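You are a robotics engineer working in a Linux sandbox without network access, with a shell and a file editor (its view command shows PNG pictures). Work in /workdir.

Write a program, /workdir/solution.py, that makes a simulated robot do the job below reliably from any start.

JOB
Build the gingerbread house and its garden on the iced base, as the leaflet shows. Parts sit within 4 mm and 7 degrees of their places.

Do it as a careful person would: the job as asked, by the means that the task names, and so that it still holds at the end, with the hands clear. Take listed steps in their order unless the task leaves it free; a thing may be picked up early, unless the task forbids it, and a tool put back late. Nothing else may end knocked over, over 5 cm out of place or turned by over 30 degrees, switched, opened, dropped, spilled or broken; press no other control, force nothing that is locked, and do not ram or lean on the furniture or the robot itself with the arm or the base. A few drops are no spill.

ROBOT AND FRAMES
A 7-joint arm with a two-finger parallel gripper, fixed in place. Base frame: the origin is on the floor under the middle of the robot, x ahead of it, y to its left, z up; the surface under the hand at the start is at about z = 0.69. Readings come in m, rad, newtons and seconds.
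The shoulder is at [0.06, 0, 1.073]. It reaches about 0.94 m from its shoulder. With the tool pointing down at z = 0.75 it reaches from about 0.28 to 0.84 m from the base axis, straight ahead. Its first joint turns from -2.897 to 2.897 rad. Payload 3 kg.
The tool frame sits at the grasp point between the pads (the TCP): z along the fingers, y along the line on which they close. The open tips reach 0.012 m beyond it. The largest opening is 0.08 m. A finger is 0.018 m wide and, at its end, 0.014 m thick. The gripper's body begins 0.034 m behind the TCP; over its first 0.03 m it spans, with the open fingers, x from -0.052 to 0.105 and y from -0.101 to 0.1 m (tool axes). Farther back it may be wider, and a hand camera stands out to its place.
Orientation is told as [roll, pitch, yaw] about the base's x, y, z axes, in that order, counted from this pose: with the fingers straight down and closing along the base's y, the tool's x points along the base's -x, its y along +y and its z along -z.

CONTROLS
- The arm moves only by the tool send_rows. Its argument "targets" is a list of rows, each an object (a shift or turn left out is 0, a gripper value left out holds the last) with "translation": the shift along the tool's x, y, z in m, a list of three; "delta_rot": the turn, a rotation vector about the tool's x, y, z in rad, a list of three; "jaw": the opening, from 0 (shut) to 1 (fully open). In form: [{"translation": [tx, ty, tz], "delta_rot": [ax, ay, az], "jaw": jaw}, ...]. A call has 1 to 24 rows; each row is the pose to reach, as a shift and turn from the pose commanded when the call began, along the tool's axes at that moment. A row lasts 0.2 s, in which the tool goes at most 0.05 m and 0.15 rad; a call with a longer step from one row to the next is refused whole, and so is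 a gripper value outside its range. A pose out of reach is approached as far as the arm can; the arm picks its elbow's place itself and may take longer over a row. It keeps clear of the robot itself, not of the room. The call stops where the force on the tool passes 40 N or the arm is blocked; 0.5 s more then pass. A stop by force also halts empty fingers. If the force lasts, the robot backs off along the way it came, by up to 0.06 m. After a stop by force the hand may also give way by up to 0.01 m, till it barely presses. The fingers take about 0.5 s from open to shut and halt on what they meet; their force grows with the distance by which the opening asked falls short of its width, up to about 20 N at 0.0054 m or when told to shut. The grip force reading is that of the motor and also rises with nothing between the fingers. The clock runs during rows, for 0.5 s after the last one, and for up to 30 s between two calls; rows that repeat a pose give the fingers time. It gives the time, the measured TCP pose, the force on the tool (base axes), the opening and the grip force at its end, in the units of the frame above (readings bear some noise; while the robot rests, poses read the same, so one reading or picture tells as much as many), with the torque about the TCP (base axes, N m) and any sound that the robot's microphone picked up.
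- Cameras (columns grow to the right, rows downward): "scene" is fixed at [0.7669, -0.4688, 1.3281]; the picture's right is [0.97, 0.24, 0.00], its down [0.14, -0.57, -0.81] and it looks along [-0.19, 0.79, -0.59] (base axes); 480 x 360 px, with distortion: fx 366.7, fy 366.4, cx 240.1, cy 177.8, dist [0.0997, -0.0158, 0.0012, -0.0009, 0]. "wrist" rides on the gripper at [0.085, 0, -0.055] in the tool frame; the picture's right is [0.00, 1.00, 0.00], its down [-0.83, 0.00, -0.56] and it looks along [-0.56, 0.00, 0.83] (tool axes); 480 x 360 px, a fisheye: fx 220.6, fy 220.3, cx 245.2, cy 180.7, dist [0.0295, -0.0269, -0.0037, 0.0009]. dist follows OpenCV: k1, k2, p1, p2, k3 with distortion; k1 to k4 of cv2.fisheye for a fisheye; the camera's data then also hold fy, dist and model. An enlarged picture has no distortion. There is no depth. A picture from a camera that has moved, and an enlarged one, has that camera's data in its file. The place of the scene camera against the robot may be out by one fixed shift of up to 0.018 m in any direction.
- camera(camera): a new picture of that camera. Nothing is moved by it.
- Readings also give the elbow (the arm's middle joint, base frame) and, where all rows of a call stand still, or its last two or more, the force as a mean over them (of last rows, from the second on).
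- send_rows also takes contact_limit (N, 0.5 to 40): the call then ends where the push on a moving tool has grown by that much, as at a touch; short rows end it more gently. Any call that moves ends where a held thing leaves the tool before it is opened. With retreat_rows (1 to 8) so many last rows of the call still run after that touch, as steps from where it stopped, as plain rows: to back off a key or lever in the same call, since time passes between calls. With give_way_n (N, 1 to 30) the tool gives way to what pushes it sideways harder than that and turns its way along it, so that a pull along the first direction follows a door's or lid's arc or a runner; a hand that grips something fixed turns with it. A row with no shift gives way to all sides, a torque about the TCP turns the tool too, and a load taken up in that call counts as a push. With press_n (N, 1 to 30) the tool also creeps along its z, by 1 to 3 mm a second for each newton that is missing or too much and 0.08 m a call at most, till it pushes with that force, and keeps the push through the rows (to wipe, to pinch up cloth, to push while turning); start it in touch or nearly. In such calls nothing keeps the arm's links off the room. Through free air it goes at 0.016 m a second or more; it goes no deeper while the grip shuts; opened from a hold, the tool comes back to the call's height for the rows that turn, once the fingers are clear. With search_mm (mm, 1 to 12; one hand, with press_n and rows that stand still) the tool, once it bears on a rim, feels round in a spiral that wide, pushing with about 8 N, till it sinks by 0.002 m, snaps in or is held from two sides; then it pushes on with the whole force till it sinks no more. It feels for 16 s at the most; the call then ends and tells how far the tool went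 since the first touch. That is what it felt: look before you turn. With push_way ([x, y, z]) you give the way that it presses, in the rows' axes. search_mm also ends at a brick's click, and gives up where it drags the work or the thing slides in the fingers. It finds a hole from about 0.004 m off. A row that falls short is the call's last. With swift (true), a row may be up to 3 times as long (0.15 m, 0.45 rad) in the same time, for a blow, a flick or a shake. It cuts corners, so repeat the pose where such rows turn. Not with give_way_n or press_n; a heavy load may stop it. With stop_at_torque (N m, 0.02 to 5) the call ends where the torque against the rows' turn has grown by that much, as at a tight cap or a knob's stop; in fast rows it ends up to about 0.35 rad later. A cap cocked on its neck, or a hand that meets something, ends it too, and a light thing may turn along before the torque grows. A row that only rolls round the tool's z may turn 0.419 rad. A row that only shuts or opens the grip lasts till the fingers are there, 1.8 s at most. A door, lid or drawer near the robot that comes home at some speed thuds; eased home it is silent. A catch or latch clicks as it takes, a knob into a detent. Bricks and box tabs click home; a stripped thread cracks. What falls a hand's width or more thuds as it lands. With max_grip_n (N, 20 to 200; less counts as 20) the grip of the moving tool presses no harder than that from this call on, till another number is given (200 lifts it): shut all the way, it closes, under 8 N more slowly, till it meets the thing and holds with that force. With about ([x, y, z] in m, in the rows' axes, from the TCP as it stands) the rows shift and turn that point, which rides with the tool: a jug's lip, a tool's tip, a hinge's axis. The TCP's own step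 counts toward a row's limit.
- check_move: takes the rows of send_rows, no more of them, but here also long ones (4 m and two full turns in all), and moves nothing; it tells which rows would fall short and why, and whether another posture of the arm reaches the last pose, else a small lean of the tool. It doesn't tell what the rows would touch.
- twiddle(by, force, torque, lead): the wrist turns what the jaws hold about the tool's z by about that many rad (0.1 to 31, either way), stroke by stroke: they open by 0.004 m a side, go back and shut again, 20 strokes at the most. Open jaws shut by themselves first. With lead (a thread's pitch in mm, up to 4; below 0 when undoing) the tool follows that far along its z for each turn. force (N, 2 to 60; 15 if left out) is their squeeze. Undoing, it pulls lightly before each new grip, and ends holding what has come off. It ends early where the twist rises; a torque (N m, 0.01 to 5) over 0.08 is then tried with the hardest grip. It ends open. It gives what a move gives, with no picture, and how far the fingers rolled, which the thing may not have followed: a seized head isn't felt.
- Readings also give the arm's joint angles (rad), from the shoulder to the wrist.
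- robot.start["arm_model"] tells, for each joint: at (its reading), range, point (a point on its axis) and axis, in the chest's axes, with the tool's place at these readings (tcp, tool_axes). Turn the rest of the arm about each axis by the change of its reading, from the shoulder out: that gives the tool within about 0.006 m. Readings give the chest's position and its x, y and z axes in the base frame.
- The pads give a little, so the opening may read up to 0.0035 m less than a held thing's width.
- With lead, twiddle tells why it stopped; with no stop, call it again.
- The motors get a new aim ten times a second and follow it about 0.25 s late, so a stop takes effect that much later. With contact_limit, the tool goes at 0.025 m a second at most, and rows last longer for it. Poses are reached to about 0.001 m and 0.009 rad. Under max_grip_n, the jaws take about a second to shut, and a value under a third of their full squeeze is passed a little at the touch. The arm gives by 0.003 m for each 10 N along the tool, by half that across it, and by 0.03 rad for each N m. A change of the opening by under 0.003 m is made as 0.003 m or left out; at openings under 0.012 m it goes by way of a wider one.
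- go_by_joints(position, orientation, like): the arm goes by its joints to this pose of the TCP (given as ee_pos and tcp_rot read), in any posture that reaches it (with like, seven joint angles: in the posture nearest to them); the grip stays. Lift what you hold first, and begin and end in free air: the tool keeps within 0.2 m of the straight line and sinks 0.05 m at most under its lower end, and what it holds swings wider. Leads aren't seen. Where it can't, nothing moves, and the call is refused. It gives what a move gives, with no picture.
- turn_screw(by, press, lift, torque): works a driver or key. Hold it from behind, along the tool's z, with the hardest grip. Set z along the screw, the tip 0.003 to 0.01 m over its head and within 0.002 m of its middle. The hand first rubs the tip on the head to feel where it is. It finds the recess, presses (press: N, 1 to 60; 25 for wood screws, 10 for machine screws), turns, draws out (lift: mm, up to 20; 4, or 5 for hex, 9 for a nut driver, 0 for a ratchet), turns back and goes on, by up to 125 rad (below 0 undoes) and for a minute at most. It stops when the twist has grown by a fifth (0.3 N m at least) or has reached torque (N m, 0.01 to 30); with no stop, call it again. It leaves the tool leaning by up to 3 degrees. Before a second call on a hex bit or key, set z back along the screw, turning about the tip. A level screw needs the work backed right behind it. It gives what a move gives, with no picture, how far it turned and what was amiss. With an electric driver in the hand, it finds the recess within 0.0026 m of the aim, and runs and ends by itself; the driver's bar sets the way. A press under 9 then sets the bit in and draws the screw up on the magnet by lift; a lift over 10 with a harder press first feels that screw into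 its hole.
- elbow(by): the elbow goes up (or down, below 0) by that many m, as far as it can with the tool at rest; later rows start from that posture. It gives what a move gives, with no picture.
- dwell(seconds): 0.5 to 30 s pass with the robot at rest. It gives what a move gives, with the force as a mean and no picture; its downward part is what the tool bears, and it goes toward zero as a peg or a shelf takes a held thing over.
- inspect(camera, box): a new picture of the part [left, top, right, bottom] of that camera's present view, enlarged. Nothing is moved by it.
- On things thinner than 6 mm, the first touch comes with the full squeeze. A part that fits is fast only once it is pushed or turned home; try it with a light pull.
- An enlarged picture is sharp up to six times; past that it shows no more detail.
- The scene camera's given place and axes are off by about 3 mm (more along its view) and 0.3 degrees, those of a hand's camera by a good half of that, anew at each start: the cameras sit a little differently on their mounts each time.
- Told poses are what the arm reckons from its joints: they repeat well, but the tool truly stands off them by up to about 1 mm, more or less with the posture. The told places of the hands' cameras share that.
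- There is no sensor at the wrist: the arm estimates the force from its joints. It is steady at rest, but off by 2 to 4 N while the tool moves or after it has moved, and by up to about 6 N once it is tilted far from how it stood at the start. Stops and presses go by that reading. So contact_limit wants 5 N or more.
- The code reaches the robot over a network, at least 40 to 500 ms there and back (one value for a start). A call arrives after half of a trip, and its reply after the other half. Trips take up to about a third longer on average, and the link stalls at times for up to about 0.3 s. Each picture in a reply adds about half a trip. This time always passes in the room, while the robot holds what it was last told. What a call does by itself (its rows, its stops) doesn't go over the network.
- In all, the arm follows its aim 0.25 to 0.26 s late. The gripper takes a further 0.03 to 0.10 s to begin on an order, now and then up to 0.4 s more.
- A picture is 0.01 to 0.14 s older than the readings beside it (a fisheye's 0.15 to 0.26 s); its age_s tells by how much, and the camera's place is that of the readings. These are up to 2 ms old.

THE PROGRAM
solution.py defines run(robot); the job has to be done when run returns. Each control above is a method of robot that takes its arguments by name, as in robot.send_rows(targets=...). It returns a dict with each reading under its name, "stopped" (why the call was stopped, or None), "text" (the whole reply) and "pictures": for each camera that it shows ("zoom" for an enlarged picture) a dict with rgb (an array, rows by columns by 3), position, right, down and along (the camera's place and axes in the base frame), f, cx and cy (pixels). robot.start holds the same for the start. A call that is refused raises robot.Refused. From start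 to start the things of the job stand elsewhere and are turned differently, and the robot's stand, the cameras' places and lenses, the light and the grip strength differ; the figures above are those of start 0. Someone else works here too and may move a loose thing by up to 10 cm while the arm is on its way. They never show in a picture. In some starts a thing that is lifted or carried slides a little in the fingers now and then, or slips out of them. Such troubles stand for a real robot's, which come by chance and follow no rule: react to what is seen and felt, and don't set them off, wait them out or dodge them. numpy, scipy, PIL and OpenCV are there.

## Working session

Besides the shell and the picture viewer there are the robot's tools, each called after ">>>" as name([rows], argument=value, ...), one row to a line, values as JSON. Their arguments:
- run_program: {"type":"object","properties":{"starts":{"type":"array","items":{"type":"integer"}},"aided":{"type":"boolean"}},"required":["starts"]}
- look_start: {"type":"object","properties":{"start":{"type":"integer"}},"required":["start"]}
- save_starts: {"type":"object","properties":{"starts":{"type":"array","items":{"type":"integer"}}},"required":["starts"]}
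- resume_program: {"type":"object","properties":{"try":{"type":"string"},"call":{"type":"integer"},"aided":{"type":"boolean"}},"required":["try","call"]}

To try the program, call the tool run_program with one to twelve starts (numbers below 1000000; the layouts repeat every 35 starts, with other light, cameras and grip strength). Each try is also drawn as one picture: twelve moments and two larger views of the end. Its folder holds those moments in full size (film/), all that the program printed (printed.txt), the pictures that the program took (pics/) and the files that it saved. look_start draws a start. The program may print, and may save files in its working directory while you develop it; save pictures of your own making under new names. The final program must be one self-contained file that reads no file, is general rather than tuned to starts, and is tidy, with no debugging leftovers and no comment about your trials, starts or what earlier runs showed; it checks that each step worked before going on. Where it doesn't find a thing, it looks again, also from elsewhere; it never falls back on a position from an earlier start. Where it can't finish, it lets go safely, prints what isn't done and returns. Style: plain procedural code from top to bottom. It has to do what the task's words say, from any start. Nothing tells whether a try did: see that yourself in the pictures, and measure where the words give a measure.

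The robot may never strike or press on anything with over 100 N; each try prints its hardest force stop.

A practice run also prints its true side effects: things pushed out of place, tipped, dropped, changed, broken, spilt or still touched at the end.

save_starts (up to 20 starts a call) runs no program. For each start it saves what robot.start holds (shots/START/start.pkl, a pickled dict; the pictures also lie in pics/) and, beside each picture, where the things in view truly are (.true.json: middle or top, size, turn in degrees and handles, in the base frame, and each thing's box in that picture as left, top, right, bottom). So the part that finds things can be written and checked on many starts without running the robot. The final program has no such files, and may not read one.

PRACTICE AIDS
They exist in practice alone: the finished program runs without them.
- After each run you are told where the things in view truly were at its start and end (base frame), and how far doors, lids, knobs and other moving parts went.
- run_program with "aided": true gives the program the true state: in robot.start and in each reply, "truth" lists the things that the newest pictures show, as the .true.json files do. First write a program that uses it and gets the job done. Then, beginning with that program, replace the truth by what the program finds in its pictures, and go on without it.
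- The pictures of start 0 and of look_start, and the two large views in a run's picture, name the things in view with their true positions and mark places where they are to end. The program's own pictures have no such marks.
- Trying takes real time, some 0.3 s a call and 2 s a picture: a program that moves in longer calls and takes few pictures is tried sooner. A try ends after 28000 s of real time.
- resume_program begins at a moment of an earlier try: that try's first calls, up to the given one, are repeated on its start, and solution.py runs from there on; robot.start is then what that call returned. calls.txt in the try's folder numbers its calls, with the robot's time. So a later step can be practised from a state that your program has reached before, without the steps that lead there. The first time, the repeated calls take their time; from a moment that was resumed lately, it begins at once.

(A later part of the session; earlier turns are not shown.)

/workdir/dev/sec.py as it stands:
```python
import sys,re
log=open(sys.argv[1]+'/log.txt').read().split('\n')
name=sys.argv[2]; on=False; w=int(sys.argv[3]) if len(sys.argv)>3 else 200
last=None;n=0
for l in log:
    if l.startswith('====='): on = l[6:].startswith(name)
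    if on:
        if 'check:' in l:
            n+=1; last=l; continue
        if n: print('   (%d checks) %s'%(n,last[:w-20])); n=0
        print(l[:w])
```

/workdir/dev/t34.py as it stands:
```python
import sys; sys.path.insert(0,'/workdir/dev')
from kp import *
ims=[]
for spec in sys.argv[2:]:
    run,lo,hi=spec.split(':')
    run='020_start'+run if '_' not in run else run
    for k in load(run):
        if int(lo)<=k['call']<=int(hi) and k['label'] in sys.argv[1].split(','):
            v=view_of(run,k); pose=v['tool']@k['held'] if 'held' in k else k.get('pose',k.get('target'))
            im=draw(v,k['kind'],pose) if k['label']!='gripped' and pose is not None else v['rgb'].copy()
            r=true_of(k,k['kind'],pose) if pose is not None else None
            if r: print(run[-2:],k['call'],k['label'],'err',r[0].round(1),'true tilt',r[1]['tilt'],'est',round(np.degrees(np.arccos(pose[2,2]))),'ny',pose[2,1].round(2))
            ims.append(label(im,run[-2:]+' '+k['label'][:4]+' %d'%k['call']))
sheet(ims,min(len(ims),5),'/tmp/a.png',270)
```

>>> run_program(starts=[176,178,181,184,187,190,193,195,198,200], aided=true)

```text
start 176: the program ran to its end; ended at 1633 s after 1074 calls; force stops 0; side effects: none; picture: runs/028_start176/film.png
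truly, at the start (base frame, m): heart gable middle [0.594, 0.025, 0.762], turned -90.0 degrees; window gable middle [0.519, -0.095, 0.762], turned -90.0 degrees; house wall middle [0.459, 0.025, 0.736], turned -90.0 degrees; fence piece middle [0.389, 0.025, 0.724], turned -90.0 degrees; tree foot middle [0.604, -0.51, 0.736], turned -90.0 degrees; house wall middle [0.434, -0.095, 0.736], turned -90.0 degrees; fence piece middle [0.369, -0.095, 0.724], turned -90.0 degrees; tree foot middle [0.604, -0.6, 0.736], turned -90.0 degrees; chocolate door middle [0.609, -0.105, 0.731], turned -90.0 degrees; tree top middle [0.539, -0.51, 0.739], turned -90.0 degrees; candy post middle [0.604, -0.685, 0.737], turned -90.0 degrees; roof panel middle [0.424, -0.515, 0.714], turned -90.0 degrees; tree top middle [0.539, -0.6, 0.739], turned -90.0 degrees; candy post middle [0.539, -0.685, 0.737], turned -90.0 degrees; roof panel middle [0.424, -0.63, 0.714], turned -90.0 degrees; red gumdrop middle [0.309, -0.42, 0.716], turned -90.0 degrees
truly, at the end (base frame, m): heart gable middle [0.544, -0.31, 0.767], turned -90.0 degrees; window gable middle [0.453, -0.31, 0.767], turned -90.0 degrees; fence piece middle [0.381, -0.22, 0.729], turned -90.0 degrees; tree foot middle [0.604, -0.51, 0.736], turned -90.0 degrees; house wall middle [0.499, -0.354, 0.741], turned -180.0 degrees; fence piece middle [0.381, -0.4, 0.729], turned -90.0 degrees; tree foot middle [0.604, -0.6, 0.736], turned -90.0 degrees; chocolate door middle [0.609, -0.105, 0.731], turned -90.0 degrees; tree top middle [0.539, -0.51, 0.739], turned -90.0 degrees; candy post middle [0.381, -0.275, 0.742], turned -23.0 degrees; roof panel middle [0.497, -0.348, 0.805], turned -90.0 degrees; tree top middle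 [0.539, -0.6, 0.739], turned -90.0 degrees; candy post middle [0.381, -0.346, 0.742], turned -14.0 degrees; roof panel middle [0.496, -0.272, 0.805], turned -90.0 degrees; red gumdrop middle [0.434, -0.215, 0.721], turned -177.0 degrees; yellow gumdrop middle [0.409, -0.31, 0.721], turned 158.0 degrees
The house and its garden are built.

start 178: the program ran to its end; ended at 1673 s after 884 calls; force stops 0; side effects: none; picture: runs/028_start178/film.png
truly, at the start (base frame, m): heart gable middle [0.367, 0.615, 0.762], turned -45.0 degrees; window gable middle [0.399, 0.477, 0.762], turned -45.0 degrees; house wall middle [0.271, 0.519, 0.736], turned -45.0 degrees; fence piece middle [0.222, 0.47, 0.724], turned -45.0 degrees; tree foot middle [0.752, 0.243, 0.736], turned -45.0 degrees; house wall middle [0.339, 0.417, 0.736], turned -45.0 degrees; fence piece middle [0.293, 0.371, 0.724], turned -45.0 degrees; tree foot middle [0.816, 0.18, 0.736], turned -45.0 degrees; chocolate door middle [0.469, 0.533, 0.731], turned -45.0 degrees; tree top middle [0.706, 0.197, 0.739], turned -45.0 degrees; candy post middle [0.876, 0.12, 0.737], turned -45.0 degrees; roof panel middle [0.629, 0.113, 0.714], turned -45.0 degrees; tree top middle [0.77, 0.134, 0.739], turned -45.0 degrees; candy post middle [0.83, 0.074, 0.737], turned -45.0 degrees; roof panel middle [0.71, 0.031, 0.714], turned -45.0 degrees; red gumdrop middle [0.48, 0.098, 0.716], turned -45.0 degrees
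truly, at the end (base frame, m): heart gable middle [0.569, 0.342, 0.767], turned -45.0 degrees; window gable middle [0.505, 0.279, 0.767], turned -45.0 degrees; house wall middle [0.568, 0.279, 0.741], turned -135.0 degrees; fence piece middle [0.39, 0.291, 0.729], turned -45.0 degrees; tree foot middle [0.752, 0.243, 0.736], turned -45.0 degrees; fence piece middle [0.517, 0.163, 0.729], turned -45.0 degrees; tree foot middle [0.816, 0.18, 0.736], turned -45.0 degrees; chocolate door middle [0.469, 0.533, 0.731], turned -45.0 degrees; tree top middle [0.706, 0.197, 0.739], turned -45.0 degrees; candy post middle [0.479, 0.202, 0.742], turned 13.0 degrees; roof panel middle [0.51, 0.337, 0.805], turned -45.0 degrees; tree top middle [0.77, 0.134, 0.739], turned -45.0 degrees; candy post middle [0.428, 0.252, 0.742], turned -61.0 degrees; roof panel middle [0.564, 0.284, 0.805], turned -45.0 degrees; red gumdrop middle [0.423, 0.331, 0.721], turned -135.0 degrees; yellow gumdrop middle [0.473, 0.246, 0.721], turned 120.0 degrees
The house and its garden are built.

start 181: the program ran to its end; ended at 3050 s after 1763 calls; force stops 0; side effects: none; picture: runs/028_start181/film.png
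truly, at the start (base frame, m): heart gable middle [0.367, 0.544, 0.762], turned -45.0 degrees; window gable middle [0.399, 0.406, 0.762], turned -45.0 degrees; house wall middle [0.272, 0.448, 0.736], turned -45.0 degrees; fence piece middle [0.222, 0.399, 0.724], turned -45.0 degrees; tree foot middle [0.752, 0.173, 0.736], turned -45.0 degrees; house wall middle [0.339, 0.346, 0.736], turned -45.0 degrees; fence piece middle [0.293, 0.3, 0.724], turned -45.0 degrees; tree foot middle [0.816, 0.109, 0.736], turned -45.0 degrees; chocolate door middle [0.47, 0.462, 0.731], turned -45.0 degrees; tree top middle [0.706, 0.127, 0.739], turned -45.0 degrees; candy post middle [0.876, 0.049, 0.737], turned -45.0 degrees; roof panel middle [0.629, 0.042, 0.714], turned -45.0 degrees; tree top middle [0.77, 0.063, 0.739], turned -45.0 degrees; candy post middle [0.83, 0.003, 0.737], turned -45.0 degrees; roof panel middle [0.71, -0.04, 0.714], turned -45.0 degrees; red gumdrop middle [0.48, 0.028, 0.716], turned -45.0 degrees
truly, at the end (base frame, m): heart gable middle [0.508, 0.224, 0.723], turned -110.0 degrees; window gable middle [0.387, 0.387, 0.716], turned -44.0 degrees; house wall middle [0.272, 0.447, 0.736], turned -45.0 degrees; fence piece middle [0.222, 0.399, 0.724], turned -45.0 degrees; tree foot middle [0.752, 0.173, 0.736], turned -45.0 degrees; house wall middle [0.339, 0.346, 0.736], turned -45.0 degrees; fence piece middle [0.293, 0.3, 0.724], turned -45.0 degrees; tree foot middle [0.816, 0.109, 0.736], turned -45.0 degrees; chocolate door middle [0.47, 0.462, 0.731], turned -45.0 degrees; tree top middle [0.706, 0.127, 0.739], turned -45.0 degrees; candy post middle [0.876, 0.049, 0.737], turned -45.0 degrees; roof panel middle [0.629, 0.042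, 0.714], turned -45.0 degrees; tree top middle [0.77, 0.063, 0.739], turned -45.0 degrees; candy post middle [0.83, 0.003, 0.737], turned -45.0 degrees; roof panel middle [0.71, -0.04, 0.714], turned -45.0 degrees; red gumdrop middle [0.48, 0.028, 0.716], turned -45.0 degrees

start 184: the program ran to its end; ended at 1125 s after 795 calls; force stops 0; side effects: none; picture: runs/028_start184/film.png
truly, at the start (base frame, m): heart gable middle [0.508, -0.332, 0.762], turned -135.0 degrees; window gable middle [0.371, -0.363, 0.762], turned -135.0 degrees; house wall middle [0.413, -0.236, 0.736], turned -135.0 degrees; fence piece middle [0.363, -0.187, 0.724], turned -135.0 degrees; tree foot middle [0.137, -0.717, 0.736], turned -135.0 degrees; house wall middle [0.31, -0.303, 0.736], turned -135.0 degrees; fence piece middle [0.264, -0.257, 0.724], turned -135.0 degrees; tree foot middle [0.074, -0.781, 0.736], turned -135.0 degrees; chocolate door middle [0.427, -0.434, 0.731], turned -135.0 degrees; tree top middle [0.091, -0.671, 0.739], turned -135.0 degrees; candy post middle [0.013, -0.841, 0.737], turned -135.0 degrees; roof panel middle [0.006, -0.593, 0.714], turned -135.0 degrees; tree top middle [0.028, -0.735, 0.739], turned -135.0 degrees; candy post middle [-0.033, -0.795, 0.737], turned -135.0 degrees; roof panel middle [-0.075, -0.675, 0.714], turned -135.0 degrees; red gumdrop middle [-0.008, -0.445, 0.716], turned -135.0 degrees
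truly, at the end (base frame, m): heart gable middle [0.236, -0.533, 0.767], turned -135.0 degrees; window gable middle [0.173, -0.469, 0.767], turned -135.0 degrees; fence piece middle [0.184, -0.354, 0.729], turned -135.0 degrees; tree foot middle [0.137, -0.717, 0.736], turned -135.0 degrees; house wall middle [0.173, -0.532, 0.741], turned 135.0 degrees; fence piece middle [0.057, -0.481, 0.729], turned -135.0 degrees; tree foot middle [0.074, -0.781, 0.736], turned -135.0 degrees; chocolate door middle [0.427, -0.434, 0.731], turned -135.0 degrees; tree top middle [0.091, -0.671, 0.739], turned -135.0 degrees; candy post middle [0.147, -0.392, 0.742], turned -65.0 degrees; roof panel middle [0.178, -0.528, 0.805], turned -135.0 degrees; tree top middle [0.028, -0.735, 0.739], turned -135.0 degrees; candy post middle [0.095, -0.443, 0.742], turned -30.0 degrees; roof panel middle [0.231, -0.474, 0.805], turned -135.0 degrees; red gumdrop middle [0.225, -0.388, 0.721], turned 57.0 degrees; yellow gumdrop middle [0.141, -0.438, 0.721], turned 11.0 degrees
The house and its garden are built.

start 187: the program ran to its end; ended at 1332 s after 840 calls; force stops 0; side effects: none; picture: runs/028_start187/film.png
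truly, at the start (base frame, m): heart gable middle [0.331, 0.721, 0.762], turned -45.0 degrees; window gable middle [0.363, 0.583, 0.762], turned -45.0 degrees; house wall middle [0.236, 0.625, 0.736], turned -45.0 degrees; fence piece middle [0.187, 0.576, 0.724], turned -45.0 degrees; tree foot middle [0.717, 0.349, 0.736], turned -45.0 degrees; house wall middle [0.303, 0.523, 0.736], turned -45.0 degrees; fence piece middle [0.257, 0.477, 0.724], turned -45.0 degrees; tree foot middle [0.781, 0.286, 0.736], turned -45.0 degrees; chocolate door middle [0.434, 0.639, 0.731], turned -45.0 degrees; tree top middle [0.671, 0.303, 0.739], turned -45.0 degrees; candy post middle [0.841, 0.226, 0.737], turned -45.0 degrees; roof panel middle [0.593, 0.219, 0.714], turned -45.0 degrees; tree top middle [0.735, 0.24, 0.739], turned -45.0 degrees; candy post middle [0.795, 0.18, 0.737], turned -45.0 degrees; roof panel middle [0.675, 0.137, 0.714], turned -45.0 degrees; red gumdrop middle [0.445, 0.204, 0.716], turned -45.0 degrees
truly, at the end (base frame, m): heart gable middle [0.533, 0.449, 0.767], turned -45.0 degrees; window gable middle [0.469, 0.385, 0.767], turned -45.0 degrees; fence piece middle [0.354, 0.397, 0.729], turned -45.0 degrees; tree foot middle [0.717, 0.349, 0.736], turned -45.0 degrees; house wall middle [0.532, 0.386, 0.741], turned -136.0 degrees; fence piece middle [0.481, 0.27, 0.729], turned -45.0 degrees; tree foot middle [0.781, 0.286, 0.736], turned -45.0 degrees; chocolate door middle [0.434, 0.639, 0.731], turned -45.0 degrees; tree top middle [0.671, 0.303, 0.739], turned -45.0 degrees; candy post middle [0.443, 0.308, 0.742], turned 16.0 degrees; roof panel middle [0.528, 0.39, 0.805], turned -45.0 degrees; tree top middle [0.735,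 0.24, 0.739], turned -45.0 degrees; candy post middle [0.393, 0.359, 0.742], turned -62.0 degrees; roof panel middle [0.474, 0.444, 0.805], turned -45.0 degrees; red gumdrop middle [0.388, 0.438, 0.721], turned -133.0 degrees; yellow gumdrop middle [0.437, 0.353, 0.721], turned 95.0 degrees
The house and its garden are built.

start 190: the program ran to its end; ended at 1380 s after 888 calls; force stops 0; side effects: none; picture: runs/028_start190/film.png
truly, at the start (base frame, m): heart gable middle [0.402, 0.579, 0.762], turned -45.0 degrees; window gable middle [0.434, 0.441, 0.762], turned -45.0 degrees; house wall middle [0.307, 0.484, 0.736], turned -45.0 degrees; fence piece middle [0.257, 0.434, 0.724], turned -45.0 degrees; tree foot middle [0.788, 0.208, 0.736], turned -45.0 degrees; house wall middle [0.374, 0.381, 0.736], turned -45.0 degrees; fence piece middle [0.328, 0.335, 0.724], turned -45.0 degrees; tree foot middle [0.851, 0.144, 0.736], turned -45.0 degrees; chocolate door middle [0.505, 0.498, 0.731], turned -45.0 degrees; tree top middle [0.742, 0.162, 0.739], turned -45.0 degrees; candy post middle [0.911, 0.084, 0.737], turned -45.0 degrees; roof panel middle [0.664, 0.077, 0.714], turned -45.0 degrees; tree top middle [0.805, 0.098, 0.739], turned -45.0 degrees; candy post middle [0.865, 0.038, 0.737], turned -45.0 degrees; roof panel middle [0.745, -0.004, 0.714], turned -45.0 degrees; red gumdrop middle [0.515, 0.063, 0.716], turned -45.0 degrees
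truly, at the end (base frame, m): heart gable middle [0.604, 0.307, 0.767], turned -45.0 degrees; window gable middle [0.54, 0.243, 0.767], turned -45.0 degrees; house wall middle [0.603, 0.244, 0.741], turned -135.0 degrees; fence piece middle [0.586, 0.033, 0.724], turned 130.0 degrees; tree foot middle [0.788, 0.208, 0.736], turned -45.0 degrees; fence piece middle [0.425, 0.255, 0.729], turned -45.0 degrees; tree foot middle [0.851, 0.144, 0.736], turned -45.0 degrees; chocolate door middle [0.505, 0.498, 0.731], turned -45.0 degrees; tree top middle [0.742, 0.162, 0.739], turned -45.0 degrees; candy post middle [0.464, 0.217, 0.742], turned 33.0 degrees; roof panel middle [0.545, 0.302, 0.805], turned -45.0 degrees; tree top middle [0.805, 0.098, 0.739], turned -45.0 degrees; candy post middle [0.514, 0.166, 0.742], turned 32.0 degrees; roof panel middle [0.599, 0.248, 0.805], turned -45.0 degrees; red gumdrop middle [0.459, 0.296, 0.721], turned -118.0 degrees; yellow gumdrop middle [0.508, 0.211, 0.721], turned -75.0 degrees
The house and its garden are built.

start 193: the program ran to its end; ended at 2390 s after 1812 calls; force stops 0; side effects: none; picture: runs/028_start193/film.png
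truly, at the start (base frame, m): heart gable middle [0.332, 0.579, 0.762], turned -45.0 degrees; window gable middle [0.363, 0.441, 0.762], turned -45.0 degrees; house wall middle [0.236, 0.484, 0.736], turned -45.0 degrees; fence piece middle [0.187, 0.434, 0.724], turned -45.0 degrees; tree foot middle [0.717, 0.208, 0.736], turned -45.0 degrees; house wall middle [0.303, 0.381, 0.736], turned -45.0 degrees; fence piece middle [0.257, 0.335, 0.724], turned -45.0 degrees; tree foot middle [0.781, 0.144, 0.736], turned -45.0 degrees; chocolate door middle [0.434, 0.498, 0.731], turned -45.0 degrees; tree top middle [0.671, 0.162, 0.739], turned -45.0 degrees; candy post middle [0.841, 0.084, 0.737], turned -45.0 degrees; roof panel middle [0.593, 0.077, 0.714], turned -45.0 degrees; tree top middle [0.735, 0.098, 0.739], turned -45.0 degrees; candy post middle [0.795, 0.038, 0.737], turned -45.0 degrees; roof panel middle [0.675, -0.004, 0.714], turned -45.0 degrees; red gumdrop middle [0.445, 0.063, 0.716], turned -45.0 degrees
truly, at the end (base frame, m): heart gable middle [0.533, 0.307, 0.767], turned -45.0 degrees; window gable middle [0.469, 0.243, 0.767], turned -45.0 degrees; fence piece middle [0.481, 0.128, 0.729], turned -45.0 degrees; tree foot middle [0.717, 0.208, 0.736], turned -45.0 degrees; house wall middle [0.471, 0.306, 0.741], turned -135.0 degrees; fence piece middle [0.354, 0.256, 0.729], turned -45.0 degrees; tree foot middle [0.781, 0.144, 0.736], turned -45.0 degrees; chocolate door middle [0.434, 0.498, 0.731], turned -45.0 degrees; tree top middle [0.671, 0.162, 0.739], turned -45.0 degrees; candy post middle [0.443, 0.167, 0.742], turned 91.0 degrees; roof panel middle [0.472, 0.3, 0.805], turned -45.0 degrees; tree top middle [0.735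, 0.098, 0.739], turned -45.0 degrees; candy post middle [0.393, 0.217, 0.742], turned -77.0 degrees; roof panel middle [0.527, 0.247, 0.805], turned -45.0 degrees; red gumdrop middle [0.389, 0.297, 0.721], turned -168.0 degrees; yellow gumdrop middle [0.438, 0.212, 0.721], turned -46.0 degrees
The house and its garden are built.

start 195: the program ran to its end; ended at 1978 s after 1112 calls; force stops 0; side effects: none; picture: runs/028_start195/film.png
truly, at the start (base frame, m): heart gable middle [0.438, 0.544, 0.762], turned -45.0 degrees; window gable middle [0.47, 0.406, 0.762], turned -45.0 degrees; house wall middle [0.342, 0.448, 0.736], turned -45.0 degrees; fence piece middle [0.293, 0.399, 0.724], turned -45.0 degrees; tree foot middle [0.823, 0.173, 0.736], turned -45.0 degrees; house wall middle [0.409, 0.346, 0.736], turned -45.0 degrees; fence piece middle [0.363, 0.3, 0.724], turned -45.0 degrees; tree foot middle [0.887, 0.109, 0.736], turned -45.0 degrees; chocolate door middle [0.54, 0.462, 0.731], turned -45.0 degrees; tree top middle [0.777, 0.127, 0.739], turned -45.0 degrees; candy post middle [0.947, 0.049, 0.737], turned -45.0 degrees; roof panel middle [0.699, 0.042, 0.714], turned -45.0 degrees; tree top middle [0.841, 0.063, 0.739], turned -45.0 degrees; candy post middle [0.901, 0.003, 0.737], turned -45.0 degrees; roof panel middle [0.781, -0.04, 0.714], turned -45.0 degrees; red gumdrop middle [0.551, 0.028, 0.716], turned -45.0 degrees
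truly, at the end (base frame, m): heart gable middle [0.639, 0.272, 0.767], turned -45.0 degrees; window gable middle [0.575, 0.208, 0.767], turned -45.0 degrees; fence piece middle [0.46, 0.22, 0.729], turned -45.0 degrees; tree foot middle [0.823, 0.173, 0.736], turned -45.0 degrees; house wall middle [0.638, 0.209, 0.741], turned -135.0 degrees; fence piece middle [0.587, 0.092, 0.729], turned -45.0 degrees; tree foot middle [0.887, 0.109, 0.736], turned -45.0 degrees; chocolate door middle [0.54, 0.462, 0.731], turned -45.0 degrees; tree top middle [0.777, 0.127, 0.739], turned -45.0 degrees; candy post middle [0.498, 0.182, 0.742], turned 23.0 degrees; roof panel middle [0.58, 0.267, 0.805], turned -45.0 degrees; tree top middle [0.841, 0.063, 0.739], turned -45.0 degrees; candy post middle [0.549, 0.131, 0.742], turned 2.0 degrees; roof panel middle [0.634, 0.213, 0.805], turned -45.0 degrees; red gumdrop middle [0.494, 0.262, 0.721], turned -101.0 degrees; yellow gumdrop middle [0.544, 0.176, 0.721], turned -130.0 degrees
The house and its garden are built.

start 198: the program ran to its end; ended at 1594 s after 1018 calls; force stops 0; side effects: none; picture: runs/028_start198/film.png
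truly, at the start (base frame, m): heart gable middle [0.367, 0.544, 0.762], turned -45.0 degrees; window gable middle [0.399, 0.406, 0.762], turned -45.0 degrees; house wall middle [0.271, 0.448, 0.736], turned -45.0 degrees; fence piece middle [0.222, 0.399, 0.724], turned -45.0 degrees; tree foot middle [0.752, 0.173, 0.736], turned -45.0 degrees; house wall middle [0.339, 0.346, 0.736], turned -45.0 degrees; fence piece middle [0.293, 0.3, 0.724], turned -45.0 degrees; tree foot middle [0.816, 0.109, 0.736], turned -45.0 degrees; chocolate door middle [0.469, 0.463, 0.731], turned -45.0 degrees; tree top middle [0.706, 0.127, 0.739], turned -45.0 degrees; candy post middle [0.876, 0.049, 0.737], turned -45.0 degrees; roof panel middle [0.629, 0.042, 0.714], turned -45.0 degrees; tree top middle [0.77, 0.063, 0.739], turned -45.0 degrees; candy post middle [0.83, 0.003, 0.737], turned -45.0 degrees; roof panel middle [0.71, -0.039, 0.714], turned -45.0 degrees; red gumdrop middle [0.48, 0.028, 0.716], turned -45.0 degrees
truly, at the end (base frame, m): heart gable middle [0.569, 0.272, 0.767], turned -45.0 degrees; window gable middle [0.505, 0.208, 0.767], turned -45.0 degrees; house wall middle [0.568, 0.209, 0.741], turned -135.0 degrees; fence piece middle [0.517, 0.093, 0.729], turned -45.0 degrees; tree foot middle [0.752, 0.173, 0.736], turned -45.0 degrees; fence piece middle [0.39, 0.22, 0.729], turned -45.0 degrees; tree foot middle [0.816, 0.109, 0.736], turned -45.0 degrees; chocolate door middle [0.469, 0.463, 0.731], turned -45.0 degrees; tree top middle [0.706, 0.127, 0.739], turned -45.0 degrees; candy post middle [0.479, 0.131, 0.742], turned 6.0 degrees; roof panel middle [0.509, 0.266, 0.805], turned -45.0 degrees; tree top middle [0.77, 0.063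, 0.739], turned -45.0 degrees; candy post middle [0.428, 0.181, 0.742], turned -85.0 degrees; roof panel middle [0.564, 0.213, 0.805], turned -45.0 degrees; red gumdrop middle [0.423, 0.261, 0.721], turned -164.0 degrees; yellow gumdrop middle [0.472, 0.176, 0.721], turned 15.0 degrees
The house and its garden are built.

start 200: the program ran to its end; ended at 2745 s after 2170 calls; force stops 0; side effects: gh yellow is still touched; picture: runs/028_start200/film.png
truly, at the start (base frame, m): heart gable middle [0.594, 0.075, 0.762], turned -90.0 degrees; window gable middle [0.519, -0.045, 0.762], turned -90.0 degrees; house wall middle [0.459, 0.075, 0.736], turned -90.0 degrees; fence piece middle [0.389, 0.075, 0.724], turned -90.0 degrees; tree foot middle [0.604, -0.46, 0.736], turned -90.0 degrees; house wall middle [0.434, -0.045, 0.736], turned -90.0 degrees; fence piece middle [0.369, -0.045, 0.724], turned -90.0 degrees; tree foot middle [0.604, -0.55, 0.736], turned -90.0 degrees; chocolate door middle [0.609, -0.055, 0.731], turned -90.0 degrees; tree top middle [0.539, -0.46, 0.739], turned -90.0 degrees; candy post middle [0.604, -0.635, 0.737], turned -90.0 degrees; roof panel middle [0.424, -0.465, 0.714], turned -90.0 degrees; tree top middle [0.539, -0.55, 0.739], turned -90.0 degrees; candy post middle [0.539, -0.635, 0.737], turned -90.0 degrees; roof panel middle [0.424, -0.58, 0.714], turned -90.0 degrees; red gumdrop middle [0.309, -0.37, 0.716], turned -90.0 degrees
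truly, at the end (base frame, m): heart gable middle [0.544, -0.261, 0.767], turned -90.0 degrees; window gable middle [0.454, -0.26, 0.767], turned -90.0 degrees; house wall middle [0.499, -0.216, 0.741], turned -180.0 degrees; fence piece middle [0.389, 0.075, 0.724], turned -90.0 degrees; tree foot middle [0.604, -0.46, 0.736], turned -90.0 degrees; house wall middle [0.499, -0.304, 0.741], turned 180.0 degrees; fence piece middle [0.369, -0.045, 0.724], turned -90.0 degrees; tree foot middle [0.604, -0.55, 0.736], turned -90.0 degrees; chocolate door middle [0.609, -0.055, 0.731], turned -90.0 degrees; tree top middle [0.539, -0.46, 0.739], turned -90.0 degrees; candy post middle [0.604, -0.635, 0.737], turned -90.0 degrees; roof panel middle [0.498, -0.222, 0.805], turned -90.0 degrees; tree top middle [0.539, -0.55, 0.739], turned -90.0 degrees; candy post middle [0.539, -0.635, 0.737], turned -90.0 degrees; roof panel middle [0.497, -0.299, 0.805], turned -90.0 degrees; red gumdrop middle [0.435, -0.166, 0.721], turned 168.0 degrees
```

```bash
cd /workdir; python3 mkfinal.py; python3 dev/drops.py 028; grep -h "^real\|OUT OF" runs/028*/log.txt
```

```text
undefined set()
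unused {None}
1680 lines
176 purple gumdrop True g17 DROP gone found(124,-155,-10|y) PF PF g29 aside g17
176 right post True g9 DROP NI g15
176 left fence True g5 DROP found(-335,-110,-19|z) g5
178 right roof panel True g21 DROP found(320,-76,-20|z) g21
178 red gumdrop True gone g17
178 purple gumdrop True g17 DROP found(171,-186,-17|z) g17
178 right fence True g5 DROP gone found(-25,-126,29|x) g5 aside g5
181 heart gable False g7 found(-190,69,-46|z) g11 PF PF PF g8 aside gone found(1,-36,4|y) g0 PF gone found(75,-10,3|y) g66 aside g66 aside g66 aside
184 left roof panel True g21 found(320,-75,-23|z) g21
184 red gumdrop True g17 DROP found(6,-127,0|z) g17
184 purple gumdrop True g17 DROP found(171,-184,-18|z) g17
187 left roof panel True g21 DROP found(321,-71,-22|z) g21
187 right roof panel True g21 DROP found(205,-71,-21|z) g21
187 red gumdrop True g17 DROP found(111,-189,-17|z) g17
187 right fence True g5 DROP found(-214,-129,-18|z) g5
190 ridge stick True g11 DROP found(3,-190,-21|z) g11
190 right fence False g5 DROP found(-175,-111,9|x) g5 aside g5 aside g5 aside g5 aside g5 aside g5 aside
193 heart gable True g7 found(-249,84,-19|z) g7
193 left roof panel True g21 DROP found(207,-75,-20|z) g21
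193 yellow gumdrop False g17 DROP found(-175,-132,-12|z) g17 found(0,-91,-8|z) g17 found(0,-90,-8|z) g17 found(0,-90,-8|z) g17 found(0,-90,-8|z) g17 found(0,-90,-8|z) g17 found(-1,-90,-8|z)
193 purple gumdrop True g17 DROP gone found(230,-137,-9|y) g17 g17
193 right post True g9 DROP NI NI NI aside found(293,-57,-13|y) g14
193 left fence True g6 DROP found(-215,-130,-18|z) g6
195 left roof panel True gone found(229,-41,-19|z) g21
195 right roof panel True g21 DROP found(92,0,26|z) g21
195 ridge stick True g11 DROP found(-1,-172,-21|z) g11
195 red gumdrop True g17 DROP found(-95,-65,-13|z)
195 yellow gumdrop True g17 DROP found(173,-76,-8|y) g17 g17
195 left fence True g5 DROP found(-81,-118,3|y) g41 aside g58 g5
195 right fence True g5 DROP found(-215,-129,-19|z) g5
198 left roof panel True g21 DROP found(206,-75,-18|z) g21
198 right roof panel True gone gone found(260,-66,-18|z) g21
198 ridge stick True g11 DROP found(-21,-120,-4|z) g11 aside g11
198 left post True g9 DROP found(-35,-118,-13|z)
198 left fence True g6 DROP found(-87,-118,-4|z) g6
198 right fence True g5 DROP found(-335,-108,-5|y) g58 g58 g5
200 left roof panel True gone gone found(230,-123,-20|z) g21
200 ridge stick False g11 DROP
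real 1819.5759854316711 sim 1633.0
real 1671.1736929416656 sim 1671.9
OUT OF TIME n measure
real 1331.0666873455048 sim 1125.0
real 1405.5418317317963 sim 1331.5
real 1532.2454717159271 sim 1379.9
real 2757.8147399425507 sim 2389.4
real 1974.356899023056 sim 1977.6
real 1732.769483089447 sim 1593.2
OUT OF TIME t_down(part, held, plan) or holds(plan) and put_down(part, held, back)
```

```bash
cd /workdir; python3 dev/sec.py runs/028_start181 'heart gable' 190 | grep -v "^unw\|checks)" | head -60; echo; python3 dev/sec.py runs/028_start193 'heart gable' 190 | grep -v "^unw\|checks)" | head -30
```

```text
===== heart gable 0 83.6
plan 1 0.1 [7.5 7.5] 8 [ 0.  0. 92.] [367. 544. 793. 135.   0.   0.] [568. 272. 798. 135.   0.   0.] final
look 1 [1.0] [-0.15 -0.41 -0.    0.   -0.    3.  ]
plan 1 0.0 [7.5 7.5] 8 [ 0.  0. 92.] [367. 544. 793. 135.   0.   0.] [568. 272. 798. 135.   0.   0.] final
there 0.99 152
grip [-0.05 -0.11  0.59  0.    2.   -2.  ] 6.8 [0.995, 0.648, 0.061, 1.913, -0.07, 0.581, -1.258]
  #76 send_rows: stopped in row 9: the held thing left the tool; the commande {}
LOST 127.1 [-123.   63.  138.]
===== heart gable 1 132.0
gable [0.49, 0.47, 0.22, 0.2, 0.18, 0.17, 0.16, 0.16]
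gable [0.26, 0.24, 0.22, 0.21, 0.2, 0.19, 0.18, 0.18]
found [[-0.06 -0.16  0.99]] [-190.   69.  -46.]
===== heart gable 2 228.2
look 4 [0.19, 0.98, 0.39, 0.38, 0.98, 0.32, 0.19, 0.97, 0.3]
look 4 [0.95, 0.95, 0.34, 0.19, 0.35, 0.28, 0.24, 0.28, 0.26]
pinch 15.9 8 [408. 389. 808. 130.  -0. -20.] [[3.5, 1.8, 125.2], [-0.1, -1.0, 0.2]]
there 0.81 158
grip [-0.28 -0.07 -0.04 -2.    3.    1.  ] 11.0 [0.948, 0.421, -0.194, 2.466, -0.576, -0.094, -0.906]
PICK FAILED [-0.28 -0.07 -0.04 -2.    3.    1.  ] 11.0
===== heart gable 3 335.0
look 4 [0.99, 0.29, 0.99, 0.27, 0.28, 0.31, 0.17, 0.24, 0.21]
pinch 21.5 11 [413. 390. 797. 140.  -0.   0.] [[3.7, 6.1, 120.2], [0.1, -0.7, 0.7]]
there 0.97 231
  #200 send_rows: stopped in row 6: the force on the tool changed by as much a {}
PICK FAILED [  0.14   0.62 -22.2   -0.     4.     3.  ] 23.099999999999998
===== heart gable 4 394.0
look 4 [0.98, 0.98, 0.26, 0.28, 0.18, 0.23, 0.23, 0.2, 0.31]
pinch 21.5 11 [414. 390. 798. 140.  -0.   0.] [[3.6, 6.1, 120.2], [0.1, -0.7, 0.7]]
there 0.97 227
  #226 send_rows: stopped in row 7: the force on the tool changed by as much a {}
PICK FAILED [ -0.41   0.48 -21.09  -5.     2.    -4.  ] 23.099999999999998
===== heart gable 5 454.4
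look 4 [0.99, 0.99, 0.3, 0.3, 0.24, 0.23, 0.21, 0.28, 0.2]
pinch 29.0 8 [479. 369. 761. -20.  40.  20.] [[64.7, 5.2, 72.6], [-0.2, 0.9, -0.4]]
there 0.96 218
grip [ 0.3   0.28 -0.56 -0.   -5.   -0.  ] 8.4 [0.527, 0.688, 0.023, 1.976, 1.0, 0.927, 0.213]
  #260 send_rows: stopped in row 19: the force on the tool changed by as much  {}
SET ASIDE [-37.  25.  74.] 8 5.8999999999999995
===== heart gable 6 538.3
look 4 [0.12, 0.18, 0.27, 0.41, 0.37, 0.24, 0.25, 0.26, 0.16]
===== heart gable 7 568.4
gable [0.86, 0.18, 0.18, 0.15, 0.15, 0.14, 0.13, 0.13]
found [[ 0.02  1.   -0.02]] [  1. -36.   4.]
===== heart gable 8 607.3
look 4 [0.92, 0.92, 0.23, 0.33, 0.2, 0.24, 0.38, 0.47, 0.2]
pinch 21.8 55 [523. 281. 735. 130.  40.  -0.] [[55.3, 12.6, 38.5], [-0.3, -0.0, -1.0]]
there 0.91 302
grip [-0.34 -0.21  0.14  1.   -4.    1.  ] 0.0 [0.702, 0.688, -0.017, 2.063, -1.14, 0.768, -0.578]
PICK FAILED [-0.34 -0.21  0.14  1.   -4.    1.  ] 0.0
===== heart gable 9 680.4
look 4 [0.16, 0.17, 0.32, 0.3, 0.26, 0.12, 0.27, 0.3, 0.39]
===== heart gable 10 709.9
gable [0.86, 0.24, 0.19, 0.15, 0.14, 0.13, 0.12, 0.11]
found [[ 0.03  1.   -0.04]] [ 75. -10.   3.]
===== heart gable 11 749.4
look 4 [0.94, 0.94, 0.16, 0.23, 0.15, 0.18, 0.05, 0.17, 0.24]
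pinch 22.6 67 [ 582.  181.  737. -110.   40.    0.] [[0.0, 14.0, 1.1], [-1.0, -0.0, -0.0]]
there 0.88 310
grip [ 0.18  0.14  0.16  4.   -0.    0.  ] 65.60000000000001 [0.106, 0.663, 0.171, 2.128, 1.672, 0.471, 0.555]
  #391 send_rows: stopped in row 24: the force on the tool changed by as much  {}

===== heart gable 0 56.4
plan 1 0.1 [7.5 7.5] 8 [ 0.  0. 92.] [333. 579. 793. 135.   0.   0.] [533. 307. 798. 135.   0.   0.] final
look 1 [1.0] [-0.66 -0.71  0.   -0.    0.   -0.  ]
plan 1 0.0 [7.5 7.5] 8 [ 0.  0. 92.] [332. 578. 793. 135.   0.   0.] [533. 307. 798. 135.   0.   0.] final
there 0.97 162
grip [ 0.7  -0.01  0.17  1.    1.    1.  ] 7.0 [1.056, 0.684, 0.077, 1.847, -0.086, 0.614, -1.168]
  #78 send_rows: stopped in row 7: the held thing left the tool; the commande {}
LOST 92.6 [-184.   72.  138.]
===== heart gable 1 96.2
gable [0.65, 0.63, 0.49, 0.49, 0.47, 0.25, 0.21, 0.09]
found [[-0.   -0.01  1.  ]] [-249.   84.  -19.]
===== heart gable 2 120.3
look 4 [0.99, 0.99, 0.99, 0.99, 0.99, 0.64, 0.99, 0.62, 0.71]
plan 1 0.2 [7.5 7.5] 8 [ 0.  0. 92.] [385. 510. 793. 135.   0.   0.] [533. 307. 798. 135.   0.   0.] final
there 0.96 153
grip [-0.22  0.93 -0.3  -2.   -5.    3.  ] 6.7 [1.002, 0.6, 0.002, 1.998, 0.009, 0.543, -1.361]
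carried 6.7 [0.646, 0.426, -0.066, 2.166, 0.065, 0.553, -1.822]
base [ 0.4  -0.46  0.    0.    0.   -0.  ] 500 518
  #142 send_rows: stopped in row 6: the force on the tool changed by as much a {}
lower (0, 0) [ 0.9  0.4 11.3] True [-0.9, 2.7, 2.4] 6.7
  #149 send_rows: stopped in row 17: the force on the tool changed by as much  {}
lower (0, -6) [-3.9 -3.5 12.8] True [-1.1, 1.2, 3.0] 6.7
  #153 send_rows: stopped in row 14: the force on the tool changed by as much  {}
lower (0.0, 0) [ 0.3 -0.2 -0.1] True [0.5, -0.8, 1.9] 6.7
base [ 0.31 -0.69  0.    0.    0.   -0.  ] 502 524
stands 2 0.99 438 0.9
RESULT heart gable plain True
```

```bash
cd /workdir; python3 dev/t34.py look,pregrasp,gripped,lead,'lead scene',after 028_start181:40:150 028_start193:40:130 2>&1 | tail -40
```

```text
/workdir/dev/t34.py:12: RuntimeWarning: invalid value encountered in arccos
  if r: print(run[-2:],k['call'],k['label'],'err',r[0].round(1),'true tilt',r[1]['tilt'],'est',round(np.degrees(np.arccos(pose[2,2]))),'ny',pose[2,1].round(2))
81 66 look err [-0.2  0.   1.6] true tilt 0 est 0 ny -0.0
81 69 pregrasp err [0.2 0.2 1.6] true tilt 0 est 0 ny -0.0
81 74 gripped err [0.1 0.7 1.6] true tilt 0 est 0 ny 0.0
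93 66 look err [-1.1  0.5  1.8] true tilt 0 est 0 ny -0.0
93 69 pregrasp err [-0.1  0.5  1.8] true tilt 0 est 0 ny -0.0
93 76 gripped err [-0.1  0.2  2.9] true tilt 0 est 0 ny 0.0
93 116 look err [-0.8 -0.2  2.4] true tilt 0 est 1 ny -0.01
93 116 look err [-0.8 -0.2  2.4] true tilt 0 est 1 ny -0.01
93 116 look err [-0.8 -0.2  2.4] true tilt 0 est 1 ny -0.01
93 116 look err [-0.8 -0.2  2.4] true tilt 0 est 1 ny -0.01
Traceback (most recent call last):
  File "/workdir/dev/t34.py", line 12, in <module>
    if r: print(run[-2:],k['call'],k['label'],'err',r[0].round(1),'true tilt',r[1]['tilt'],'est',round(np.degrees(np.arccos(pose[2,2]))),'ny',pose[2,1].round(2))
                                                                                                 ~~~~~^^^^^^^^^^^^^^^^^^^^^^^^^^^^^^^^^^
ValueError: cannot convert float NaN to integer
```

View /tmp/a.png

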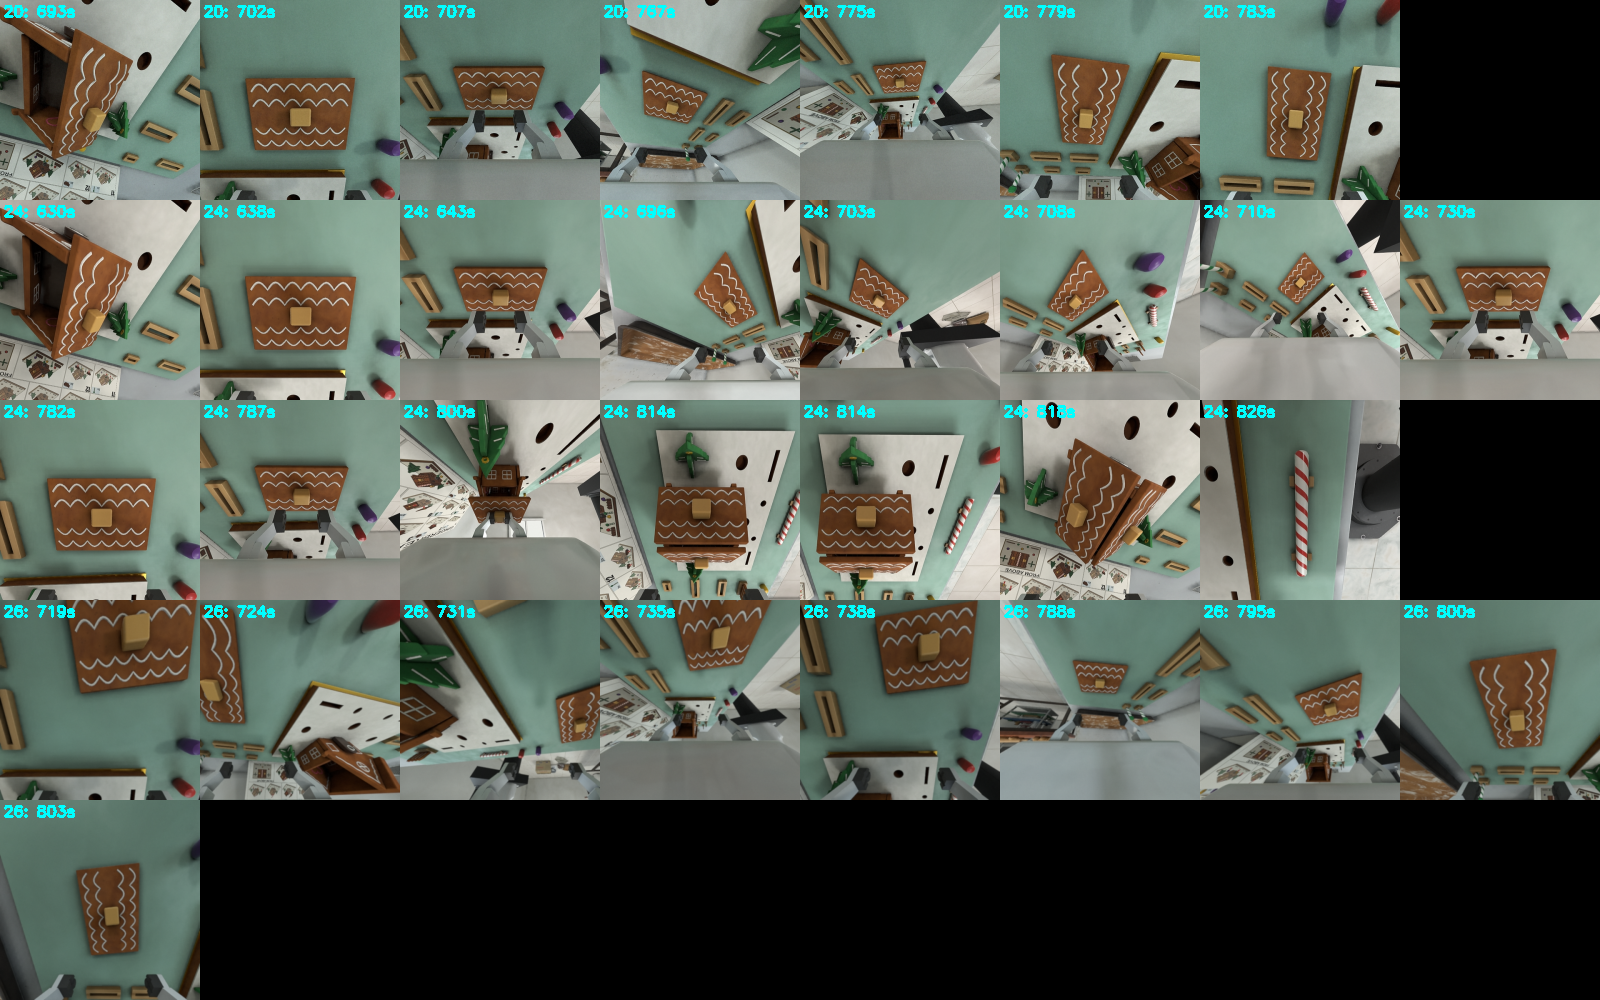

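```bash
cd /workdir; sed -n 60,100p runs/010_start19/solution.py | cut -c1-170; cut -c1-220 runs/010_start19/printed.txt | tail -40; cat runs/010_start19/log.txt 2>/dev/null | cut -c1-200 | tail -30
```

```text
    def box(x):
        uv=proj(robot.start['pictures']['scene'],kit(x,-170,20))[0]
        return [int(uv[0]-40),int(uv[1]-30),int(uv[0]+40),int(uv[1]+30)]
    R=K@rz(90)@R0
    goto(robot,kit(335,-95,200),R,quiet=True)
    goto(robot,kit(335,-95,160),R,quiet=True)
    p0,Ra=pose(S['r'])
    for d in [(0,0,0)]*2+[(.25,0,0)]*5+[(-.25,0,0)]*5+[(0,.25,0)]*6+[(0,-.25,0)]*6+[(0,0,1)]*6:
        r=S['r']=robot.send_rows(targets=[dict(translation=[v/1e3 for v in d])])
        p,Rm=pose(r)
        print(d,np.round(Ra.T@(p-p0)*1e3,2),np.round(Rot.from_matrix(Ra.T@Rm).as_rotvec()*1e3),r['joint angles'])
    R=K@rz(0)@R0
    x=655
    goto(robot,kit(x,-170,160),R,jaw=.4,quiet=True)
    goto(robot,kit(x,-170,24),R,step=.02,quiet=True)
    state('open',x)
    for wd in (22,19,16,13,0):
        hold(robot,4,jaw=wd/80);state(wd,x)
    hold(robot,3,jaw=.4)
    goto(robot,kit(x,-170,160),R,quiet=True)
    x=540
    goto(robot,kit(x,-170,160),R,jaw=.4,quiet=True)
    goto(robot,kit(x,-170,24),R,step=.02,quiet=True)
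    S['r']=robot.send_rows(targets=[dict(jaw=0)]*8,max_grip_n=20);state('max20',x)
    goto(robot,kit(x,-170,50),R,step=.01,quiet=True);state('lifted',x)
    goto(robot,kit(x,-170,24.5),R,step=.005,quiet=True);state('down',x)
    hold(robot,3,jaw=.4)
    goto(robot,kit(x,-170,160),R,quiet=True);state('end',x)
(0, 0, 0) [0.14 0.14 0.1 ] [0. 0. 0.] [1.033, 0.253, -0.082, 2.358, 0.051, 0.527, 0.126]
(0, 0, 0) [0.14 0.14 0.1 ] [0. 0. 0.] [1.033, 0.253, -0.082, 2.358, 0.051, 0.527, 0.126]
(0.25, 0, 0) [0.14 0.14 0.1 ] [0. 0. 0.] [1.033, 0.253, -0.082, 2.358, 0.051, 0.527, 0.126]
(0.25, 0, 0) [0.14 0.14 0.1 ] [0. 0. 0.] [1.033, 0.253, -0.082, 2.358, 0.051, 0.527, 0.126]
(0.25, 0, 0) [0.14 0.14 0.1 ] [0. 0. 0.] [1.033, 0.253, -0.082, 2.358, 0.051, 0.527, 0.126]
(0.25, 0, 0) [ 1.06  0.35 -0.  ] [0. 0. 0.] [1.035, 0.251, -0.082, 2.36, 0.049, 0.525, 0.127]
(0.25, 0, 0) [ 0.99  0.28 -0.  ] [0. 0. 0.] [1.033, 0.253, -0.082, 2.36, 0.049, 0.525, 0.127]
(-0.25, 0, 0) [ 0.99  0.28 -0.  ] [0. 0. 0.] [1.033, 0.253, -0.082, 2.36, 0.049, 0.525, 0.127]
(-0.25, 0, 0) [ 1.06  0.35 -0.  ] [0. 0. 0.] [1.033, 0.253, -0.082, 2.36, 0.049, 0.525, 0.127]
(-0.25, 0, 0) [ 0.99  0.28 -0.  ] [0. 0. 0.] [1.033, 0.253, -0.082, 2.36, 0.049, 0.525, 0.127]
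(-0.25, 0, 0) [ 0.28 -0.28 -0.  ] [0. 0. 0.] [1.033, 0.253, -0.082, 2.358, 0.051, 0.527, 0.126]
(-0.25, 0, 0) [ 0.28 -0.28 -0.  ] [0. 0. 0.] [1.033, 0.253, -0.082, 2.358, 0.049, 0.527, 0.126]
(0, 0.25, 0) [-0.56  0.57  0.  ] [0. 0. 0.] [1.033, 0.255, -0.082, 2.354, 0.049, 0.529, 0.127]
(0, 0.25, 0) [-0.56  0.57  0.  ] [0. 0. 0.] [1.033, 0.255, -0.082, 2.354, 0.049, 0.529, 0.127]
(0, 0.25, 0) [-0.56  0.57  0.  ] [0. 0. 0.] [1.033, 0.255, -0.082, 2.354, 0.049, 0.529, 0.127]
(0, 0.25, 0) [ 0.5   1.34 -0.09] [0. 0. 0.] [1.035, 0.253, -0.082, 2.358, 0.049, 0.527, 0.129]
(0, 0.25, 0) [0.57 1.27 0.  ] [0. 0. 0.] [1.035, 0.253, -0.082, 2.358, 0.049, 0.527, 0.129]
(0, 0.25, 0) [0.57 1.27 0.  ] [0. 0. 0.] [1.035, 0.253, -0.082, 2.358, 0.049, 0.527, 0.129]
(0, -0.25, 0) [0.43 1.27 0.01] [0. 0. 0.] [1.035, 0.253, -0.082, 2.358, 0.049, 0.527, 0.129]
(0, -0.25, 0) [0.43 1.27 0.01] [0. 0. 0.] [1.035, 0.253, -0.082, 2.358, 0.049, 0.527, 0.129]
(0, -0.25, 0) [0.43 1.27 0.01] [0. 0. 0.] [1.035, 0.253, -0.082, 2.358, 0.049, 0.527, 0.129]
(0, -0.25, 0) [0.5 1.2 0. ] [0. 0. 0.] [1.035, 0.253, -0.082, 2.358, 0.049, 0.527, 0.129]
(0, -0.25, 0) [-0.28  0.57  0.1 ] [0. 0. 0.] [1.033, 0.255, -0.082, 2.354, 0.049, 0.529, 0.127]
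(0, -0.25, 0) [-0.35  0.64  0.1 ] [0. 0. 0.] [1.033, 0.255, -0.082, 2.354, 0.049, 0.529, 0.127]
(0, 0, 1) [-0.35  0.21  1.5 ] [0. 0. 0.] [1.031, 0.258, -0.082, 2.356, 0.051, 0.524, 0.127]
(0, 0, 1) [-0.27  0.41  2.6 ] [0. 0. 0.] [1.031, 0.26, -0.08, 2.356, 0.051, 0.522, 0.127]
(0, 0, 1) [-0.34  0.34  3.4 ] [0. 0. 0.] [1.031, 0.264, -0.08, 2.356, 0.051, 0.52, 0.126]
(0, 0, 1) [-0.27  0.26  4.5 ] [0. 0. 0.] [1.031, 0.265, -0.08, 2.356, 0.051, 0.517, 0.126]
(0, 0, 1) [-0.26  0.25  5.8 ] [0. 0. 0.] [1.031, 0.267, -0.08, 2.356, 0.052, 0.515, 0.126]
(0, 0, 1) [0.02 0.39 6.6 ] [0. 0. 0.] [1.031, 0.271, -0.08, 2.356, 0.052, 0.513, 0.126]
open 0.0317 0.0 [1.8, 1.0, 2.1] [([0.452, 0.219, 0.714], [0.08, 0.118, 0.024]), ([0.533, 0.137, 0.714], [0.08, 0.118, 0.024])] None
22 0.0221 0.3 [1.5, 0.7, 0.5] [([0.452, 0.219, 0.714], [0.08, 0.118, 0.024]), ([0.533, 0.138, 0.714], [0.08, 0.118, 0.024])] None
19 0.0216 8.5 [1.5, 0.7, 0.3] [([0.452, 0.219, 0.714], [0.08, 0.118, 0.024]), ([0.533, 0.138, 0.714], [0.08, 0.118, 0.024])] None
16 0.0211 13.9 [1.5, 0.8, 0.4] [([0.452, 0.219, 0.714], [0.08, 0.118, 0.024]), ([0.533, 0.138, 0.714], [0.08, 0.118, 0.024])] None
13 0.0206 22.1 [1.5, 0.7, 0.4] [([0.452, 0.219, 0.714], [0.08, 0.118, 0.024]), ([0.533, 0.138, 0.714], [0.08, 0.118, 0.024])] None
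0 0.0204 22.5 [1.5, 0.8, 0.4] [([0.452, 0.219, 0.714], [0.08, 0.118, 0.024]), ([0.533, 0.138, 0.714], [0.08, 0.118, 0.024])] None
max20 0.0211 18.7 [1.2, 0.6, 3.1] [([0.453, 0.219, 0.714], [0.08, 0.118, 0.024]), ([0.533, 0.138, 0.714], [0.08, 0.118, 0.024])] None
lifted 0.0211 18.1 [1.1, 1.0, -1.6] [([0.451, 0.219, 0.739], [0.08, 0.118, 0.024]), ([0.533, 0.138, 0.714], [0.08, 0.118, 0.024])] None
down 0.0211 18.8 [2.1, -0.1, 1.6] [([0.452, 0.219, 0.714], [0.08, 0.118, 0.024]), ([0.533, 0.138, 0.714], [0.08, 0.118, 0.024])] None
end 0.0322 0.1 [1.5, 0.1, 0.1] [([0.452, 0.219, 0.714], [0.08, 0.118, 0.024]), ([0.533, 0.138, 0.714], [0.08, 0.118, 0.024])] None
```

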